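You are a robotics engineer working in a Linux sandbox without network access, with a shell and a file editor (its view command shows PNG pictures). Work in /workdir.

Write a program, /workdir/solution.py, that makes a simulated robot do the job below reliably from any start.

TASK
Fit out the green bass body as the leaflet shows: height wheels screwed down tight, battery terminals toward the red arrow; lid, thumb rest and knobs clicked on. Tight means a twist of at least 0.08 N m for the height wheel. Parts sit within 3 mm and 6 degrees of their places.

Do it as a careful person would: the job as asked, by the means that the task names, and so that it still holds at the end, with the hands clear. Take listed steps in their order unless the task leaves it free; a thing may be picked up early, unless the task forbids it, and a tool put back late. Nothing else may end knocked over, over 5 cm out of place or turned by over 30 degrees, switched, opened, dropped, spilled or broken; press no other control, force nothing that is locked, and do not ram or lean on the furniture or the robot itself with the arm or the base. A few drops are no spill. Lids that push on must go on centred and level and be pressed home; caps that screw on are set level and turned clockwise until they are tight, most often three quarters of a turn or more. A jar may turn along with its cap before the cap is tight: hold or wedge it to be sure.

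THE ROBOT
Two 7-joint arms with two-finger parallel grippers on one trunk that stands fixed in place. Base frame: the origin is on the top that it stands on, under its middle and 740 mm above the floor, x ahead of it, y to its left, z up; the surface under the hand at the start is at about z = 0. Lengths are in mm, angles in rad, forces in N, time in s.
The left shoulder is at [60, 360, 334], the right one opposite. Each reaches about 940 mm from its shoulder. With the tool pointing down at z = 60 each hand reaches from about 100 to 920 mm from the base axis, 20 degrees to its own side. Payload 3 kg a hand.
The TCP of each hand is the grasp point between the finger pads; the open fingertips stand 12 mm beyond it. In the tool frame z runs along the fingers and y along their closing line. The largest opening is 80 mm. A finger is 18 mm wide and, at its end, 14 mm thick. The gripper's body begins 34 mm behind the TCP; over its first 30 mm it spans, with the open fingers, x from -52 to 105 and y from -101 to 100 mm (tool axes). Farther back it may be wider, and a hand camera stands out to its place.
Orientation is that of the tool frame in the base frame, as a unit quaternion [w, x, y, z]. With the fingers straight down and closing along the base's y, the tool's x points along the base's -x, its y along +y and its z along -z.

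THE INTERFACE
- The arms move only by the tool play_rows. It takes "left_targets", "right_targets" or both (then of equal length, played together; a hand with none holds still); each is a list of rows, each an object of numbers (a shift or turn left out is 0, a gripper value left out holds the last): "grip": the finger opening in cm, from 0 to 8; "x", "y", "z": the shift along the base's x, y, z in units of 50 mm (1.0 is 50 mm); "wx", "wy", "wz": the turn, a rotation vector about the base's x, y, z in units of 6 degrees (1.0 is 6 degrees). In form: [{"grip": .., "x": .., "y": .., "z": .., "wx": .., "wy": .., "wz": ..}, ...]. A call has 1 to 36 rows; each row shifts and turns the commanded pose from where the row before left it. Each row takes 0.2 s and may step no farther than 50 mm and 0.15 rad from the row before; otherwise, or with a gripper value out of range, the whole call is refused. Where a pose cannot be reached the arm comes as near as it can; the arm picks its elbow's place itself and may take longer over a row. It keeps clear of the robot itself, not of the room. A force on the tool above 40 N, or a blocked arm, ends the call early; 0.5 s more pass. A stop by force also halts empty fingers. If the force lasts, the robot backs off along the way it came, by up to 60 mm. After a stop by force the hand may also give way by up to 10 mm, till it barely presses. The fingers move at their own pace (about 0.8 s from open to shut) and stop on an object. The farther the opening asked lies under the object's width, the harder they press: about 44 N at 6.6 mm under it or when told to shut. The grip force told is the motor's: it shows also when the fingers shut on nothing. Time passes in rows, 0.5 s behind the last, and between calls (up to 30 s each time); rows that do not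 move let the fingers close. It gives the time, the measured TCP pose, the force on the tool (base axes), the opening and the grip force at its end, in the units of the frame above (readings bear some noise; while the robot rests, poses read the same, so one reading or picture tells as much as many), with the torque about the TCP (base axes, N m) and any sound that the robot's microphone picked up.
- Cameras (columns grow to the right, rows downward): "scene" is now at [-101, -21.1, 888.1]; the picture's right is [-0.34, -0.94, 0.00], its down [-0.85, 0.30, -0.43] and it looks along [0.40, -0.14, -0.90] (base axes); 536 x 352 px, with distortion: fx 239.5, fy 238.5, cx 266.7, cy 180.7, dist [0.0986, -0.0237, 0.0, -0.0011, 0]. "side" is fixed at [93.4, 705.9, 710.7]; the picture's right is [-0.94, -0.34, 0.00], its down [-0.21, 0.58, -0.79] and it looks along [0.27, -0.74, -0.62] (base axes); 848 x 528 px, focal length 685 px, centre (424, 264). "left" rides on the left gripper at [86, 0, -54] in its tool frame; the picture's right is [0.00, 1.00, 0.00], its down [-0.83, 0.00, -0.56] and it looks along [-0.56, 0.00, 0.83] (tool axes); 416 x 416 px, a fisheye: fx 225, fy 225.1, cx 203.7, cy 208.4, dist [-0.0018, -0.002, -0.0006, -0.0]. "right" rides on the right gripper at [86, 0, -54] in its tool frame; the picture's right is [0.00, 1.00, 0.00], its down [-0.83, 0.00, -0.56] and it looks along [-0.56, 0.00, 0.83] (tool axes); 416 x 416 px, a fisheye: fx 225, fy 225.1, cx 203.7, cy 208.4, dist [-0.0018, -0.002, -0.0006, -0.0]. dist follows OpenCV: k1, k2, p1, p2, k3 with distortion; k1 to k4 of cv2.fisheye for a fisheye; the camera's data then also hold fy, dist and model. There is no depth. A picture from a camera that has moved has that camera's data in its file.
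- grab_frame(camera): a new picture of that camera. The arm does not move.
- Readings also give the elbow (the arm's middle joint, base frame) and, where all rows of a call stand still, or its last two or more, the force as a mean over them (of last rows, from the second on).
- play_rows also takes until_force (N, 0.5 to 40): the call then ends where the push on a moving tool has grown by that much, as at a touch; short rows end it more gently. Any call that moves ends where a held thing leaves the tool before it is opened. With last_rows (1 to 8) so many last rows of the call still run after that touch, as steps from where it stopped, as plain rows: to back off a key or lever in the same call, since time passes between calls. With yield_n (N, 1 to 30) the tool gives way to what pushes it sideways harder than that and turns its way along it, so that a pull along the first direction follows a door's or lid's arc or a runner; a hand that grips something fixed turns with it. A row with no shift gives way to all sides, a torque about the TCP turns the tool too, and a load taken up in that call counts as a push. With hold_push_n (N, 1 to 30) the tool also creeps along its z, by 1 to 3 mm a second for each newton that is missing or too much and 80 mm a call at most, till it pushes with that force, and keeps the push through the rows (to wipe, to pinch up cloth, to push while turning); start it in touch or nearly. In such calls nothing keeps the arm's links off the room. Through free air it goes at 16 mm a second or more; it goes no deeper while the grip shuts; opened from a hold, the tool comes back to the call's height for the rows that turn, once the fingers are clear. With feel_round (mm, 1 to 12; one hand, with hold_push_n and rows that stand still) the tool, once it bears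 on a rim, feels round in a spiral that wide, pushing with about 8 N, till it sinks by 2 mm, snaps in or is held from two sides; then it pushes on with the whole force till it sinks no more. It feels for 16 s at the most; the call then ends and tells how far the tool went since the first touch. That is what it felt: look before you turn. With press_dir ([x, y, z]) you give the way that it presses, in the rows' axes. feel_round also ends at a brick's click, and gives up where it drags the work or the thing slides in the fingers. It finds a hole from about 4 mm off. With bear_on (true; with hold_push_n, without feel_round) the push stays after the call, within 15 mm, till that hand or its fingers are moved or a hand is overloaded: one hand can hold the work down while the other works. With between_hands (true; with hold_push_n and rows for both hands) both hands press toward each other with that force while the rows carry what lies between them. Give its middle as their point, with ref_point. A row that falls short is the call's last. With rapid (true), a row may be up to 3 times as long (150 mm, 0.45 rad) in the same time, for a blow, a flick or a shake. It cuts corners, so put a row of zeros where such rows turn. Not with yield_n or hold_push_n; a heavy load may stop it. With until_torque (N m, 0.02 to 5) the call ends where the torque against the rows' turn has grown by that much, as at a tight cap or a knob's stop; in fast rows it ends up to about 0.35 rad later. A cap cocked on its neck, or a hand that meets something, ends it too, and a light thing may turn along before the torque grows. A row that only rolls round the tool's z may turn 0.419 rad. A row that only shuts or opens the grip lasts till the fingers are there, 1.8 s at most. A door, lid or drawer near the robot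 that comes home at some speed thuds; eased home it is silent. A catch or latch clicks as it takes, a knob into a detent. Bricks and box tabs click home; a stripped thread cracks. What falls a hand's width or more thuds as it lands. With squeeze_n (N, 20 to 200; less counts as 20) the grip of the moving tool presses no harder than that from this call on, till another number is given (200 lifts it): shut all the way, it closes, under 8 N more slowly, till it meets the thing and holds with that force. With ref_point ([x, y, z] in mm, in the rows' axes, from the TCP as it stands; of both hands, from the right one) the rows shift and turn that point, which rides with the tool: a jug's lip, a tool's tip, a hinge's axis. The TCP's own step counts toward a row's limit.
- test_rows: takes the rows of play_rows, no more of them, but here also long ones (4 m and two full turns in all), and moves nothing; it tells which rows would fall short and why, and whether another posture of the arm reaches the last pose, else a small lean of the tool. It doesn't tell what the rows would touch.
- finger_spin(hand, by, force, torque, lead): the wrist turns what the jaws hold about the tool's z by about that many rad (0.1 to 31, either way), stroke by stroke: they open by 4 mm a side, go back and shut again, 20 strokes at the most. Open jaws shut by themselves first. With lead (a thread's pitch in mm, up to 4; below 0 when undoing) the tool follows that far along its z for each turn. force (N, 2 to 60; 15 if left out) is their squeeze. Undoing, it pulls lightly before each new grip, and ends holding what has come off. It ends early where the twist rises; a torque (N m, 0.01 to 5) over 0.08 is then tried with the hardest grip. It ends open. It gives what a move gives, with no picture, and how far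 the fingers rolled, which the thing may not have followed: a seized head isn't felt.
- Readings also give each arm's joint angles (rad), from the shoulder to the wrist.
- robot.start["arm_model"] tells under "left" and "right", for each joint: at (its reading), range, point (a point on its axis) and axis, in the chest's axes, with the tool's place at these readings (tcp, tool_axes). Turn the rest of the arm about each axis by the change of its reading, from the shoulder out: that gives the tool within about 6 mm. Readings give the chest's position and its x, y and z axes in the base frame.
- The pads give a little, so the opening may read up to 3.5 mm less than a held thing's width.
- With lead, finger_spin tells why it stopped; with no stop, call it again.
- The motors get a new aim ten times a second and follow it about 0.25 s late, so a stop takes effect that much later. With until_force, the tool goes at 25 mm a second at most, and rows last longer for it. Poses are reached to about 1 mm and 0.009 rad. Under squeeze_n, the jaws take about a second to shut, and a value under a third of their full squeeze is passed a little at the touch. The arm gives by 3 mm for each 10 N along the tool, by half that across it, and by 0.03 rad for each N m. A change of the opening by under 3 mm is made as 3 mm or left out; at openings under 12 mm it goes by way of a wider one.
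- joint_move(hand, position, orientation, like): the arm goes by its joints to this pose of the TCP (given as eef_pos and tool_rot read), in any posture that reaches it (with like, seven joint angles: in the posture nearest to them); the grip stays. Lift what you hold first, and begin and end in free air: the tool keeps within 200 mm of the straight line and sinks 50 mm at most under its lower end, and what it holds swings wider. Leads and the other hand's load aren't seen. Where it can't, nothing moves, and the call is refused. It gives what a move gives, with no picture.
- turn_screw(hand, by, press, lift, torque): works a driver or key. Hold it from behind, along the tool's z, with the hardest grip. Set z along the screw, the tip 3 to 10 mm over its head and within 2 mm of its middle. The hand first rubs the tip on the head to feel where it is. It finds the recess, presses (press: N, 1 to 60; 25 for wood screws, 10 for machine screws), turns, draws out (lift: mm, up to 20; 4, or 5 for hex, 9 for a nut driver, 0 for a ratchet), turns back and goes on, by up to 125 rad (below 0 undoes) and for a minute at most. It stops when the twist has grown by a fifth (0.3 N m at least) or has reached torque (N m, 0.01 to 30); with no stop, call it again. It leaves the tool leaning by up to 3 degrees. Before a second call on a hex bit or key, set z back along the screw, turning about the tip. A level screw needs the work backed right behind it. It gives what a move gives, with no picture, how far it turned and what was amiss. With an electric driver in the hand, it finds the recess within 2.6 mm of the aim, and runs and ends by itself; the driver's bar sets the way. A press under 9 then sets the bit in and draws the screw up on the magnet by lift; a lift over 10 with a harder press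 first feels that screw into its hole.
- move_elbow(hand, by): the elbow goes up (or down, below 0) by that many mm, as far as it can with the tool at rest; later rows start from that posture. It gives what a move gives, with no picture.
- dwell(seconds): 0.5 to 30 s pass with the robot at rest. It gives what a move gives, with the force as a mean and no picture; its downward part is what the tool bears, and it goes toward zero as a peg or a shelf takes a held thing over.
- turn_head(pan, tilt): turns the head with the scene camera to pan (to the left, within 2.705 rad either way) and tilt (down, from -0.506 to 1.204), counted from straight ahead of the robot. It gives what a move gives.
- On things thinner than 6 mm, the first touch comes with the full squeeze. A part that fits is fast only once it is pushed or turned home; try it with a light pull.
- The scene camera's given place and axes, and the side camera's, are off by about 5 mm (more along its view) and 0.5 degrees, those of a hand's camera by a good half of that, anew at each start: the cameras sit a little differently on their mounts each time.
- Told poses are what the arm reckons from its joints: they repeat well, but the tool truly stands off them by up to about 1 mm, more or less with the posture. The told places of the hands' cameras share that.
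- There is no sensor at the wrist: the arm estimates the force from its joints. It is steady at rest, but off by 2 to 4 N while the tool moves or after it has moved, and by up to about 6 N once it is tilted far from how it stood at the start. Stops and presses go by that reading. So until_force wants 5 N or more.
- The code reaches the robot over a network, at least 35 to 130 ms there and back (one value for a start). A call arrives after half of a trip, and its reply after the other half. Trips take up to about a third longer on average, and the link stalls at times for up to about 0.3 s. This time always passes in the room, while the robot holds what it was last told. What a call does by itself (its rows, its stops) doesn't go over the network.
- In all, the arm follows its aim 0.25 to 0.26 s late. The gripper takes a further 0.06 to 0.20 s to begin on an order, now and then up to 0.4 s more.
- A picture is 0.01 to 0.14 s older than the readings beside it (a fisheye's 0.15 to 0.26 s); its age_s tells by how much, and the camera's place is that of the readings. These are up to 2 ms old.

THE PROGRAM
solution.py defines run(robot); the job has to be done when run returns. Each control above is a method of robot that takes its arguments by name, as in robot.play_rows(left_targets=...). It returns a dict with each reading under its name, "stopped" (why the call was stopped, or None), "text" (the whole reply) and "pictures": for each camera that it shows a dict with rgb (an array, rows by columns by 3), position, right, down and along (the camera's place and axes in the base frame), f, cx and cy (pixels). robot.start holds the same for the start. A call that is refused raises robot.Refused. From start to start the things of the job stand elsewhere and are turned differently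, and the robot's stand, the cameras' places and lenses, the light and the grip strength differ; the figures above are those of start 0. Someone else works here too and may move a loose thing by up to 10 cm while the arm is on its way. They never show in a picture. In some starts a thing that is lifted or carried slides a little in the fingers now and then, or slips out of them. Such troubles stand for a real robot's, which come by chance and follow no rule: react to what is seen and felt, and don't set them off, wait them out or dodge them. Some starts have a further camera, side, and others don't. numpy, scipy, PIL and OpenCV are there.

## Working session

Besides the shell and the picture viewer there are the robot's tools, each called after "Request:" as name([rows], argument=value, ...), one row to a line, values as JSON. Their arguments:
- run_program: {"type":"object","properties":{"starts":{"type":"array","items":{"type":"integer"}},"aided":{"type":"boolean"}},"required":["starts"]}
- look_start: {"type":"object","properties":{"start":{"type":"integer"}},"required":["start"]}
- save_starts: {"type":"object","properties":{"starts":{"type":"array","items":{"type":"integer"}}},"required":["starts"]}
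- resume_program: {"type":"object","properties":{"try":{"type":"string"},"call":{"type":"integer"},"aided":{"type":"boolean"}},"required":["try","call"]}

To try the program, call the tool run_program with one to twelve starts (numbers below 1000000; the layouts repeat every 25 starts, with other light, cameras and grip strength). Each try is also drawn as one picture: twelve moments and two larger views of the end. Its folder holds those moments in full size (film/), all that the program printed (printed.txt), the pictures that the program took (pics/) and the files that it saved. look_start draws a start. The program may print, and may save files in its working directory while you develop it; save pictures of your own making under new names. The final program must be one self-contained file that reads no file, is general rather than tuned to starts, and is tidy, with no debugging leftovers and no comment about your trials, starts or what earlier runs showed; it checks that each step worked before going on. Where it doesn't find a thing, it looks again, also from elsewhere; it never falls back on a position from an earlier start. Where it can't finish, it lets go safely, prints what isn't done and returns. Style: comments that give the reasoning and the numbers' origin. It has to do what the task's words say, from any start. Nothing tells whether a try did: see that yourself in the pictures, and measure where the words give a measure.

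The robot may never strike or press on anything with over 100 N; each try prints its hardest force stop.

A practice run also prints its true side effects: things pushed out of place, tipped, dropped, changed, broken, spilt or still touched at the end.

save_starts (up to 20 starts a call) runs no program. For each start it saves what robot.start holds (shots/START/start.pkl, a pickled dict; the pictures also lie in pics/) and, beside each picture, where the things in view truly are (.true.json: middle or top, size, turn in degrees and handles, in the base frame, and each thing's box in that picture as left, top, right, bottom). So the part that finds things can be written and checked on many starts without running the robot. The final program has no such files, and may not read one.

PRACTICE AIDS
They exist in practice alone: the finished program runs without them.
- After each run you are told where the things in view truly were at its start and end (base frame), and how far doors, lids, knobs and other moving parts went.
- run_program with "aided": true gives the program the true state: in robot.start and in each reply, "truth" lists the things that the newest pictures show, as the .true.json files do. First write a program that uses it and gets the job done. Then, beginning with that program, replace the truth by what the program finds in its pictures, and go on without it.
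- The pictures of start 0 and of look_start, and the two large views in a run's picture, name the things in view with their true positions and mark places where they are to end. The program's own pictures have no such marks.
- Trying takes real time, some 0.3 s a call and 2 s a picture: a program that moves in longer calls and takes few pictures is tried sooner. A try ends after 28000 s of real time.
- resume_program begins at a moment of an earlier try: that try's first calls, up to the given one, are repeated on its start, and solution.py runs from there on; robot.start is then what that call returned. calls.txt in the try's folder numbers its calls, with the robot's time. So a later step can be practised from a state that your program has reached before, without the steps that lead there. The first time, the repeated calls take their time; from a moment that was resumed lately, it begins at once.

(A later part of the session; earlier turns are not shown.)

View /tmp/a.png

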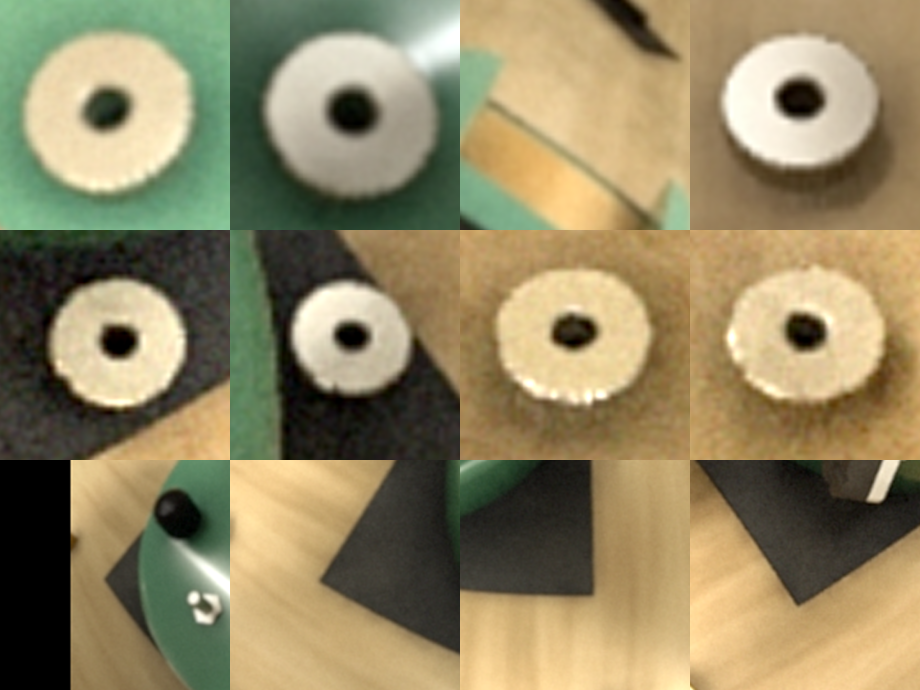

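```bash
cd /workdir/dev; wc -l src/*.py; cat build.sh; ls /workdir; ls /tmp/*.py /tmp/*.sh
```

```text
    10 src/00_head.py
   277 src/10_base.py
   161 src/15_parts.py
   121 src/20_room.py
   193 src/30_fit.py
   263 src/35_find.py
   325 src/40_move.py
   257 src/45_holds.py
   214 src/50_survey.py
   552 src/60_job.py
  2373 total
#!/bin/bash
# sol.py: the program with dev hooks; "./build.sh run [extra.py]" also makes it the solution
cd /workdir/dev; cat src/*.py devtail.py > sol.py
if [ "$1" = run ]; then cat sol.py $2 > ../solution.py; fi
dev
pics
runs
shots
solution.py
start0
/tmp/an.py
/tmp/b1.py
/tmp/b2.py
/tmp/c1.py
/tmp/d1.py
/tmp/e1.py
/tmp/e2.py
/tmp/e3.py
/tmp/e4.py
/tmp/e5.py
/tmp/e6.py
/tmp/e7.py
/tmp/ed.py
/tmp/h1.py
/tmp/h2.py
/tmp/h3.py
/tmp/i1.py
/tmp/i2.py
/tmp/j1.py
/tmp/j2.py
/tmp/j3.py
/tmp/j4.py
/tmp/jm.py
/tmp/k1.py
/tmp/k2.py
/tmp/k3.py
/tmp/k4.py
/tmp/m.py
/tmp/p.py
/tmp/p2.py
/tmp/prof.py
/tmp/r.py
/tmp/s1.py
/tmp/s1.sh
/tmp/t.py
/tmp/t1.py
/tmp/t2.py
/tmp/t3.py
/tmp/v.py
/tmp/v1.py
/tmp/v2.py
/tmp/v3.py
/tmp/v4.py
/tmp/w1.py
/tmp/x.py
/tmp/xa.py
/tmp/xb.py
```

```bash
cd /workdir/dev; cat src/60_job.py
```

```text
# ---------------------------------------------------------------- the job

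DROPPED_IN = (PAD, BATTERY)


class Seat:
    """Where a part goes, in the body's frame, and how. The heights are those of its underside:
    at `entry` it first meets the body or a pin, and at `rest` it is let go, turned or pressed on."""

    def __init__(self, kind, x, y, z, yaw, entry, rest=None, click=False):
        self.kind, self.pose, self.click = kind, lying(x, y, z, yaw), click
        self.entry, self.rest = entry - z, 0.0 if rest is None else rest - z
        self.play = 4.0 if kind in DROPPED_IN else 2.0  # how far off a part may show that lies in it
        self.fastened = click or kind is WHEEL


# The leaflet's order. The fingers don't fit into the cavities, so pads and battery are let go with
# the fingertips 1 mm over the body, well inside their cavities. A wheel stands on its thread at
# about 50 mm. The battery's x points to its terminals, and the red arrow to the body's -y.
SEATS = ([Seat(PAD, 0, y, 26, 0, 45, rest=42) for _, y, _, _ in CAVITIES[:2]]
         + [Seat(PICKUP, 0, y, 37, 0, 45) for _, y, _, _ in CAVITIES[:2]]
         + [Seat(WHEEL, x, y, 45, 0, 67, rest=50) for x, y, _, _ in POSTS]
         + [Seat(BRIDGE, 0, 121.1, 53, 0, 67)]
         + [Seat(SADDLE, x, 121.1, 59, 0, 64) for x in POCKETS]
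         + [Seat(THUMB_REST, 78, -1, 45, 90, 53, rest=46, click=True), Seat(TAILPIECE, 0, 177.3, 45, 0, 60)]
         + [Seat(BATTERY, 104.1, 105.5, 26, -90, 45, rest=37.5), Seat(LID, 104.1, 104, 44, 90, 47, rest=45, click=True)]
         + [Seat(kind, x, y, 47, 0, 57.7, rest=48, click=True)
            for kind, (x, y, _, _) in zip((BLACK_KNOB, BLACK_KNOB, CHROME_KNOB, CHROME_KNOB), SHAFTS)])


class Job:
    def __init__(self, robot):
        self.room = Room()
        self.arms = Arms(robot, self.room)
        self.survey = Survey(self.arms, self.room)
        self.planner = Planner(self.arms, self.room)
        self.hand = "right"
        self.todo = list(SEATS)
        self.lost = []  # things that have to be looked for
        self.misfits = 0  # how often the present seat has not taken a part
        self.seen_off = np.eye(4)  # where the held part shows against its model, as it was gripped

    def fit(self, seat):
        """Gets one part into its seat, whatever has to be put right on the way."""
        troubled, self.misfits = False, 0
        for attempt in range(30):
            if attempt % 10 == 0:
                self.planner.barred.clear()
            try:
                if troubled:
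                    self.free_hand()
                troubled = False
                self.find_lost()
                if self.misfits > 3:
                    break
                if seat not in self.todo:
                    return
                plan = self.next_plan(seat)
                if plan.drag is not None:
                    self.drag(plan)
                elif self.take(plan):
                    if plan.hold.plain:
                        self.put(plan.thing, seat)
                    else:
                        self.set_down(plan.frees)
            except Trouble as why:
                print(f"{seat.kind.name}: {why}")
                troubled = True
        raise Hopeless(f"the {seat.kind.name} would not go into its place")

    def loose(self, kind=None):
        return [thing for thing in self.room.things if thing.seat is None and kind in (None, thing.kind.upright)]

    def tick_off(self, thing, seat, pose):
        thing.pose, thing.seat, thing.fell = self.room.body @ pose, pose, False
        self.todo.remove(seat)

    def next_plan(self, seat):
        """The best plan that the robot agrees to; close to its own body it knows better than the model here."""
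        for _ in range(40):
            plan = self.best_plan(seat)
            self.arms.park(OTHER[plan.hand])
            if all(self.arms.can_reach(plan.hand, tool) for tool in (plan.end, plan.way[0])):
                break
            note("ORACLE", plan.hand, plan.thing.place[:2].round(), plan.cost, plan.hold.plain, plan.drag)
            self.planner.bar(plan.hand, plan.way[-1])
        return plan

    def best_plan(self, seat):
        """The way to take a part for this seat; failing that, to move one or its neighbour into the open."""
        # A fallen part may be in the way of the others, so it goes first. From the body it goes by way of the table.
        things = [thing for thing in self.loose(seat.kind) if thing.fell] or self.loose(seat.kind)
        seat_cost = self.seat_cost(seat)
        plans = [self.planner.choose(thing, proper_holds(thing.kind), seat_cost) for thing in things
                 if thing.kind is not seat.kind or not thing.fell]
        if not any(plan and plan.cost < EASY for plan in plans):
            plans += [self.plan_to_free(thing) for thing in things]
        if not any(plans):
            plans = [plan for thing in things for plan in self.plans_to_make_room(thing)]
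        if not any(plans):
            raise NoWay(f"no hand can get at the {seat.kind.name}")
        return min(filter(None, plans), key=lambda plan: plan.cost)

    def plan_to_free(self, thing, but=()):
        """A pinch is surer than a drag, so that is tried only where no pinch is comfortable."""
        plan = self.planner.choose(thing, awkward_holds(thing), but=but)
        if (not plan or plan.cost > 4) and not thing.on_body:
            drag = self.planner.choose_drag(thing, but)
            if drag and (not plan or drag.cost + 2 < plan.cost):
                plan = drag
        if plan:
            plan.cost += 2.8 + 4 * thing.moves
        return plan

    def plans_to_make_room(self, thing):
        """Plans to move the neighbours within a hand's length; best one that alone is in the way."""
        for other in self.loose():
            if other is not thing and length(other.place - thing.place) < 190:
                plan = self.plan_to_free(other)
                if plan:
                    plan.frees = thing
                    plan.cost += length(other.place - thing.place) / 20 + (0 if self.plan_to_free(thing, [other]) else 20)
                    yield plan

    # -- taking and moving loose parts

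    def lose(self, thing):
        """Strikes a part from the list, to be looked for; gives the trouble to raise."""
        self.room.things.remove(thing)
        self.lost.append(thing)
        return Trouble(f"the {thing.kind.name} is no longer where it was")

    def find_again(self, shots, thing, span=0.0, swing=24):
        """A part's pose as it shows from close by. It is looked for within its own length, and `span` more."""
        kind, before = thing.kind, thing.pose
        span += max(kind.size[0] / 2, 16)
        guesses = [pose for _, pose in islice(part_matches(shots[-1:], kind, before, span, swing, 1.0), 3)]
        if kind is SADDLE:
            guesses.append(next(part_matches(shots[-1:], kind, before @ lying(0, 0, 0, 90), span, 45, 1.0))[1])
        guesses = [before] + [pose for pose in guesses if self.room.things_gap(pose[:3, 3] + UP, [thing]) > 0]
        score, pose = max((judge(shots, kind, guess, by_colour=False) for guess in guesses), key=lambda found: found[0])
        note("find_again", kind.name, score, (inverse(before) @ pose)[:2, 3], yaw_of(inverse(before) @ pose))
        if score < LIKELY:
            raise self.lose(thing)
        return pose

    def approach(self, plan):
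        """Brings the hand to just short of a part. Tells whether the plan still holds."""
        arms, hand, thing, hold = self.arms, plan.hand, plan.thing, plan.hold
        self.hand = hand
        if arms.opening(hand) < 78:
            arms.grip(hand, 80)
        try:
            arms.travel(hand, plan.way[0], plan.joints)
            shots = [arms.look(hand)]
            before, thing.pose = thing.pose, self.find_again(shots, thing)
            if not alike(before, thing.pose, 5, 15) or slack(self.room, plan.way[-1:], hold.opening, thing)[0] < -1:
                return False
            if not arms.can_follow(hand, [*plan.way[1:], plan.end]):
                raise NoWay(f"the {hand} arm can't get down to the {thing.kind.name} that way")
        except NoWay:
            self.planner.bar(hand, plan.way[-1])
            raise
        if not hold.plain:
            arms.slide(hand, plan.way[0], grip=hold.opening)
            return True
        arms.slide(hand, plan.way[2], plan.way[3], step=20, grip=hold.opening)
        # The last look is too slanted to measure from, but shows whether the part has been moved meanwhile.
        now = self.find_again(shots + [arms.look(hand)], thing)
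        if alike(now, thing.pose, 4, 8):
            return True
        thing.pose = now
        arms.shift(hand, 40 * UP)
        return False

    def come_down(self, plan, goal):
        """Goes on to a pose by the part, and backs off if the hand meets something on the way."""
        arms, hand = self.arms, plan.hand
        start = arms.aim[hand]
        arms.slide(hand, goal, step=4, until_force=10)
        if length((arms.tool(hand) - goal)[:3, 3]) > 3:
            note("met", (arms.tool(hand) - goal)[:3, 3], arms.force(hand), arms.state["stopped"])
            arms.slide(hand, start, step=10)
            self.planner.bar(hand, plan.way[-1])
            raise self.lose(plan.thing)

    def take(self, plan):
        """Grips a part and lifts it. Tells whether that was done, or the plan has to be made anew."""
        arms, hand, thing = self.arms, plan.hand, plan.thing
        if not self.approach(plan):
            return False
        self.come_down(plan, plan.way[-1])
        # The pad is foam: the lightest grip leaves it its shape.
        arms.grip(hand, 0, squeeze_n=20 if thing.kind is PAD else 200)
        short = plan.hold.span - arms.opening(hand)
        note("grip", thing.kind.name, arms.opening(hand), arms.state[hand + "_grasp_force"])
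        # Pad and battery give a little, and a fallen saddle's three sizes are too alike to be sure of.
        give = 9 if thing.kind is PAD else 4.5 if thing.kind.upright is BATTERY else 1.9
        if not -1.2 - 2.7 * thing.fell < short < give + 2.7 * thing.fell:
            arms.grip(hand, plan.hold.opening)
            arms.slide(hand, plan.way[-2], step=10)
            raise self.lose(thing)
        # The jaws have squared the part, and centred it between them.
        place = carry(inverse(arms.tool(hand)), thing.place) * [1, 0, 1]
        thing.in_hand = frame(place, plan.hold.way[-1][:3, :3].T)
        arms.load[hand], arms.held_at[hand] = thing, arms.opening(hand)
        if plan.hold.plain and thing.kind not in DROPPED_IN:
            seen, _ = fit_held(arms.look(hand).unscreened(), thing.kind, thing.in_hand, (1.5, 0.5, 0.1), (3, 2, 2))
            self.seen_off = inverse(thing.in_hand) @ seen
        arms.shift(hand, 45 * UP, step=12)
        if plan.hold.release is not None:
            thing.kind, thing.in_hand = thing.kind.upright, inverse(plan.hold.release)
        return True

    def drag(self, plan):
        arms, hand, thing = self.arms, plan.hand, plan.thing
        if not self.approach(plan):
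            return
        self.come_down(plan, shifted(plan.way[-1], 2.5 * UP))
        # The arm gives 3 mm for each 10 N, so an aim 3.5 mm under the top presses with about 11 N.
        arms.slide(hand, shifted(plan.way[-1], -3.5 * UP), step=2, pressing=True)
        arms.shift(hand, plan.drag, step=4, pressing=True)
        arms.shift(hand, 14 * UP, step=5)
        arms.shift(hand, -35 * plan.way[-1][:3, 2], grip=80)
        before, thing.pose = thing.pose, shifted(thing.pose, plan.drag / 2)
        thing.pose = self.find_again([arms.look(hand)], thing, length(plan.drag) / 2, 90)
        note("dragged", plan.drag, (thing.pose - before)[:3, 3])
        if alike(before, thing.pose, 4, 15):
            self.planner.bar(hand, before @ plan.hold.way[-1])

    def set_down(self, away_from=None):
        """Lays the held part on open table, or else back where it came from."""
        arms, hand = self.arms, self.hand
        thing = arms.load[hand]
        seat_cost = self.seat_cost(next(seat for seat in self.todo if seat.kind is thing.kind.upright))
        thing.moves += 1
        for tries_left in reversed(range(5)):
            spot = self.planner.free_spot(hand, thing, seat_cost, away_from) if tries_left else None
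            tool = (spot or [thing.pose])[0] @ inverse(thing.in_hand)
            above = shifted(tool, 45 * UP)
            try:
                if spot:
                    arms.travel(hand, above, spot[1])
                elif not np.allclose(arms.tool(hand), above, atol=0.5, rtol=0.1):
                    arms.reach(hand, [above, tool])
                # The part may have slid in the fingers, so it can touch down early.
                arms.slide(hand, shifted(tool, 12 * UP), step=4, until_force=8)
                arms.slide(hand, shifted(tool, -UP), step=1.5, until_force=6)
            except NoWay:
                self.planner.bar(hand, tool)
                continue
            early = (arms.tool(hand) - tool)[2, 3]
            note("set", tool[:2, 3], early)
            if early > 8 or not spot:
                self.planner.bar(hand, tool)
            if early <= 8:
                pose = tool @ thing.in_hand
                self.let_go(hand, 14)
                thing.pose = pose
                arms.shift(hand, 10 * UP - 35 * tool[:3, 2])
                if thing.fell:
                    self.lose(thing)
                return
            arms.slide(hand, above, step=10)
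        raise Trouble(f"the {thing.kind.name} could not be set down")

    def let_go(self, hand, wider):
        """Takes the press off the held part and opens the jaws by `wider`."""
        arms = self.arms
        thing, arms.load[hand] = arms.load[hand], None
        thing.pose, thing.in_hand = arms.tool(hand) @ thing.in_hand, None
        press = (arms.tool(hand) - arms.aim[hand])[2, 3]
        if press > 0.8:
            arms.shift(hand, press * UP, pressing=True)
        arms.grip(hand, max(arms.held_at[hand], jaw_span(thing.kind) if thing.kind is PAD else 0) + wider)

    def rise(self, hand):
        """Takes a hand straight up to where it can travel from."""
        place = self.arms.aim[hand][:3, 3]
        height = OVER_BODY if beside_body(carry(inverse(self.room.body), place)) < 60 else 65
        if place[2] < height:
            self.arms.shift(hand, (height - place[2]) * UP, step=10)

    def free_hand(self):
        """Gets the working hand empty and into free air."""
        arms, hand = self.arms, self.hand
        thing = arms.load[hand]
        if thing is not None and not arms.holds(hand):
            self.let_go(hand, 14)
            thing.fell = True
            self.lose(thing)
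        self.rise(hand)
        if arms.load[hand] is not None:
            self.set_down()

    def find_lost(self):
        """Gets the list of things right again."""
        while self.lost:
            thing, kind = self.lost[0], self.lost[0].kind.upright
            self.arms.grip(self.hand, 80)
            if not thing.fell:
                # Whoever moves things here moves them by 10 cm at the most.
                self.survey.search([thing.place], 110)
            if self.survey.missing(kind) and not self.fell_into_seat(thing):
                self.take_up(kind, thing.place)
            self.lost.pop(0)
        if self.todo and not self.loose(self.todo[0].kind):
            self.survey.search([], 0)
            if not self.loose(self.todo[0].kind):
                self.take_up(self.todo[0].kind, self.room.body[:3, 3])

    def take_up(self, kind, place):
        """Finds a part that may have fallen, and lists it; as fitted, if it lies in a seat where that is all it has to do."""
        thing = self.survey.find_fallen(kind, place)
        if thing is None:
            raise Hopeless(f"a {kind.name} is not to be found")
        self.room.things.append(thing)
        for seat in self.todo:
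            if not seat.fastened and self.lies_in(thing, seat):
                return self.tick_off(thing, seat, seat.pose)

    def lies_in(self, thing, seat):
        off = inverse(self.room.body @ seat.pose) @ thing.pose
        return (thing.kind is seat.kind and length(off[:3, 3]) < seat.play + 1 and off[2, 2] > 0.998
                and abs(wrap(yaw_of(off), 360 if seat.kind is BATTERY else 180)) < 6)

    def fell_into_seat(self, thing):
        """A pad or the battery that fell over its cavity may be in it, which only a look from straight above shows."""
        arms, hand, kind = self.arms, self.hand, thing.kind
        for seat in self.todo if thing.fell and kind in DROPPED_IN else ():
            if seat.kind is kind and length(((self.room.body @ seat.pose)[:3, 3] - thing.place)[:2]) < 40:
                arms.park(OTHER[hand])
                in_hand = inverse(plain_holds(kind)[0].way[-1])
                for hold in (in_hand, in_hand @ lying(0, 0, 0, 180)):
                    _, joints, pose = self.seat_way(hand, seat, hold, arms.joints(hand))
                    if joints is not None:
                        arms.travel(hand, self.over(self.survey.body[hand] @ pose @ inverse(hold)), joints)
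                        shot = arms.look(hand)
                        if not shows_seated(shot, kind, self.seat_frame(shot, hand, seat) @ pose, seat.play):
                            return False
                        self.room.things.append(thing)
                        self.tick_off(thing, seat, pose)
                        return True
        return False

    def stand_back(self):
        """Lets go of what may still be held, and takes both hands out of the way."""
        arms = self.arms
        try:
            self.free_hand()
        except Trouble as why:
            print(f"The {self.hand} hand lets go where it is: {why}")
        for hand in (self.hand, OTHER[self.hand]):
            try:
                if arms.load[hand] is not None:
                    arms.shift(hand, (TIP - arms.aim[hand][2, 3]) * UP, step=4, until_force=7)
                    self.let_go(hand, 14)
                self.rise(hand)
                arms.park(hand)
            except Trouble as why:
                print(f"The {hand} arm stays where it is: {why}")

    # -- fitting parts

    def seat_way(self, hand, seat, in_hand, near=None):
        """The cost, the posture and the seat's frame for the best of the ways that a part fits."""
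        best = (np.inf, None, None)
        for swing in (0,) if seat.kind is BATTERY else range(0, 360, 30 if seat.kind.round else 180):
            pose = seat.pose @ lying(0, 0, 0, swing)
            tool = self.survey.body[hand] @ pose @ inverse(in_hand)
            cost, joints = self.arms.posture(hand, [self.over(tool), shifted(tool, seat.rest * UP)], near)
            cost += self.planner.doubt(hand, tool)
            if seat.kind is WHEEL:
                # Folded up close to its base, an arm wanders by several millimetres as it spins.
                cost += max(370 - length((tool[:3, 3] - SHOULDER[hand])[:2]), 0) / 10
            if cost < best[0]:
                best = cost, joints, pose
        return best

    @staticmethod
    def above(tool):
        return shifted(tool, (OVER_BODY - tool[2, 3]) * UP)

    @staticmethod
    def over(tool):
        """Beyond and above a pose at a seat, where the camera sees the seat from nearly straight above."""
        return shifted(tool, turn("z", yaw_of(tool)) @ [60, 0, OVER_BODY - tool[2, 3]])

    def seat_cost(self, seat):
        """Gives a function: how much worse a hand with a hold works at this seat than the best one would.

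        Feeling a part into place takes an easy posture, so strain counts threefold there."""
        def key(hold):
            return seat.kind is BATTERY and abs(yaw_of(hold.way[-1])) > 90

        holds = {key(hold): hold for hold in plain_holds(seat.kind)}
        costs = {(hand, way): self.seat_way(hand, seat, inverse(hold.way[-1]))[0] for hand in HANDS for way, hold in holds.items()}
        least = min(*costs.values(), 20)
        return lambda hand, hold: 3 * (costs[hand, key(hold)] - least)

    def seat_frame(self, shot, hand, seat):
        """The body's frame, as this picture has it round the seat."""
        body = self.survey.body[hand]
        fitted = [thing for thing in self.room.things if thing.seat is not None]
        solids = {thing: carry(body @ thing.seat, thing.kind.corners) for thing in fitted}
        found, share = fit_body([shot], body, seat.pose[:3, 3], list(solids.values()))
        note("body", (inverse(body @ seat.pose) @ found @ seat.pose)[:3, 3], share)
        if seat.kind is SADDLE:
            # The pockets leave a saddle 0.4 mm a side, less than the bridge has on its posts.
            bridge = next(thing for thing in fitted if thing.kind is BRIDGE)
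            pose, share = fit_part([shot], BRIDGE, found @ bridge.seat, solids=[solids[thing] for thing in fitted if thing.kind is SADDLE])
            note("bridge", (inverse(found @ bridge.seat) @ pose)[:3, 3], share)
            found = pose @ inverse(bridge.seat)
        return found

    def put(self, thing, seat):
        """Takes the held part to its seat, makes it fast there and lets go."""
        arms, hand, kind = self.arms, self.hand, thing.kind
        _, joints, pose = self.seat_way(hand, seat, thing.in_hand, arms.joints(hand))
        if joints is None:
            raise NoWay(f"the {hand} arm can't reach the seat")
        tool = self.survey.body[hand] @ pose @ inverse(thing.in_hand)
        over = self.over(tool)
        try:
            arms.travel(hand, over, joints)
            if not arms.can_follow(hand, [self.above(tool), shifted(tool, seat.rest * UP)]):
                raise NoWay(f"the {hand} arm can't get down to the seat that way")
        except NoWay:
            self.planner.bar(hand, tool)
            raise
        for attempt in range(3):
            shot = arms.look(hand)
            slide = 0 if kind in DROPPED_IN else slide_in_hand(shot.unscreened(), kind, thing.in_hand @ self.seen_off)
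            if slide: note("SLID", kind.name, slide)
            goal = self.seat_frame(shot, hand, seat) @ pose
            tool = goal @ inverse(thing.in_hand)
            # The last 7 mm are felt, which leaves room for a slide after that look.
            arms.slide(hand, self.above(tool), shifted(tool, (seat.entry + slide + 7) * UP), step=15)
            snaps = arms.snaps
            if self.insert(seat, tool, slide, attempt > 0) and (not seat.click or self.click_on(tool, snaps)):
                break
            arms.slide(hand, self.above(arms.aim[hand]), over, step=10)
        else:
            # It may not be the right way up after all, so it is to be looked at once it is back on the table.
            self.planner.bar(hand, tool)
            thing.fell, self.misfits = True, self.misfits + 1
            raise Trouble("it would not go home")
        note("in at", (inverse(tool) @ arms.tool(hand))[:2, 3], "yaw", yaw_of(tool) - yaw_of(self.room.body))
        self.let_go(hand, 12)
        self.tick_off(thing, seat, pose)
        if kind is WHEEL:
            self.screw_down(goal)
        arms.slide(hand, self.above(arms.aim[hand]), step=12)
        # A snap or the twist has proved what is fastened. The rest may have jumped as the jaws opened.
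        if not seat.fastened:
            arms.slide(hand, self.over(tool), grip=80)
            if not shows_seated(arms.look(hand), kind, goal, seat.play):
                self.check_again(thing, seat)

    def check_again(self, thing, seat):
        """Looks at a fitted part from all sides, and opens its seat again if it shows elsewhere."""
        self.room.things.remove(thing)
        try:
            found = self.survey.inspect(seat.kind, thing.place, 40)
            if found and not self.lies_in(found, seat):
                thing = found
                self.todo.insert(0, seat)
        finally:
            self.room.things.append(thing)

    def insert(self, seat, tool, slide, hunt):
        """Lowers the held part into its seat, and feels for the way in if it catches. Tells whether it is in.

        A part that has slid down in the fingers by `slide` may touch down that much sooner."""
        arms, hand = self.arms, self.hand
        # An aim 1.5 mm too deep makes sure of the touch, with under 5 N.
        bottom = tool[2, 3] + seat.rest - (0 if seat.kind in DROPPED_IN else 1.5)
        # Heights are right to about 1 mm. What is pressed or screwed home only has to be well on its pin.
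        allowed = slide + max(1.6, (seat.entry - seat.rest) / 2 if seat.click else 3 if seat.kind is WHEEL else 0)

        def goes_in():
            if arms.aim[hand][2, 3] > bottom + 1:
                arms.shift(hand, (bottom - arms.aim[hand][2, 3]) * UP, step=1.2, until_force=7)
            short = arms.tool(hand)[2, 3] - tool[2, 3] - seat.rest
            note("down", short, (inverse(tool) @ arms.tool(hand))[:2, 3], arms.force(hand), bool(arms.state["stopped"]))
            return short < allowed

        if goes_in():
            return True
        arms.shift(hand, 0 * UP, hold_push_n=8, feel_round=3)
        if goes_in():
            return True
        for x, y in ((0.8, 0), (-0.8, 0), (0, 0.7), (0, -0.7), (1.6, 0), (-1.6, 0)) if hunt else ():
            start = shifted(tool @ lying(x, y, 0), (seat.entry + slide + 2) * UP)
            arms.slide(hand, shifted(arms.aim[hand], max((start - arms.aim[hand])[2, 3], 2) * UP), start, step=4)
            if goes_in():
                return True
        return False

    def click_on(self, tool, snaps):
        """Presses harder by steps of 4 N till the part snaps home, and tells whether it did.

        The stiffest part needs 26 N. An aim 11.5 mm beyond the tool presses with 35 N."""
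        arms, hand, trace = self.arms, self.hand, []
        for _ in range(15):
            trace.append((round(float((arms.tool(hand) - tool)[2, 3]), 1), round(float(arms.force(hand)[2]))))
            if arms.snaps > snaps or (arms.tool(hand) - arms.aim[hand])[2, 3] > 11.5:
                break
            arms.shift(hand, -1.3 * UP, until_force=40)
            if arms.state["stopped"]:
                break
        note("press", trace, arms.snaps > snaps)
        arms.shift(hand, (arms.tool(hand) - arms.aim[hand])[2, 3] * UP, step=4)
        return arms.snaps > snaps

    def screw_down(self, goal):
        """Spins a wheel down its post till it takes 0.15 N m, nearly twice what is asked."""
        arms, hand, rolled, tight = self.arms, self.hand, 0.0, 0
        for _ in range(24):
            try:
                # The hand wanders from stroke to stroke, so it is set back after every half turn. With the
                # fingertips 4 mm over the body they have the wheel all its way down, and touch nothing else.
                if arms.opening(hand) < WHEEL.size[0] + 5:
                    arms.grip(hand, WHEEL.size[0] + 12)
                arms.aim[hand] = arms.tool(hand)
                arms.slide(hand, tool_at(goal[:3, 3] + (TIP + 4) * UP, yaw_of(arms.tool(hand))), step=4, grip=WHEEL.size[0] + 12)
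                reply = arms.call("finger_spin", hand=hand, by=3.5, force=15, torque=0.15, lead=1.25)
            except Trouble as why:
                print(f"height wheel: {why}")
                continue
            arms.aim[hand] = arms.tool(hand)
            rolled += reply["fingers rolled"]
            note("spin", (arms.tool(hand) - goal)[:3, 3], rolled, (reply["stopped"] or "")[:30], arms.opening(hand))
            # The thread is four turns long. A stop much sooner has to come twice.
            tight = tight + 1 if "twist" in (reply["stopped"] or "") else 0
            if tight > (rolled < 20):
                return
        print("Not done: a height wheel has not come tight.")


def run(robot):
    job = Job(robot)
    try:
        job.survey.begin()
        while job.todo:
            job.fit(job.todo[0])
    except (Trouble, Hopeless) as why:
        print(f"Stopped: {why}. Not fitted: " + ", ".join(seat.kind.name for seat in job.todo))
    if job.room.body is not None:
        job.stand_back()
```

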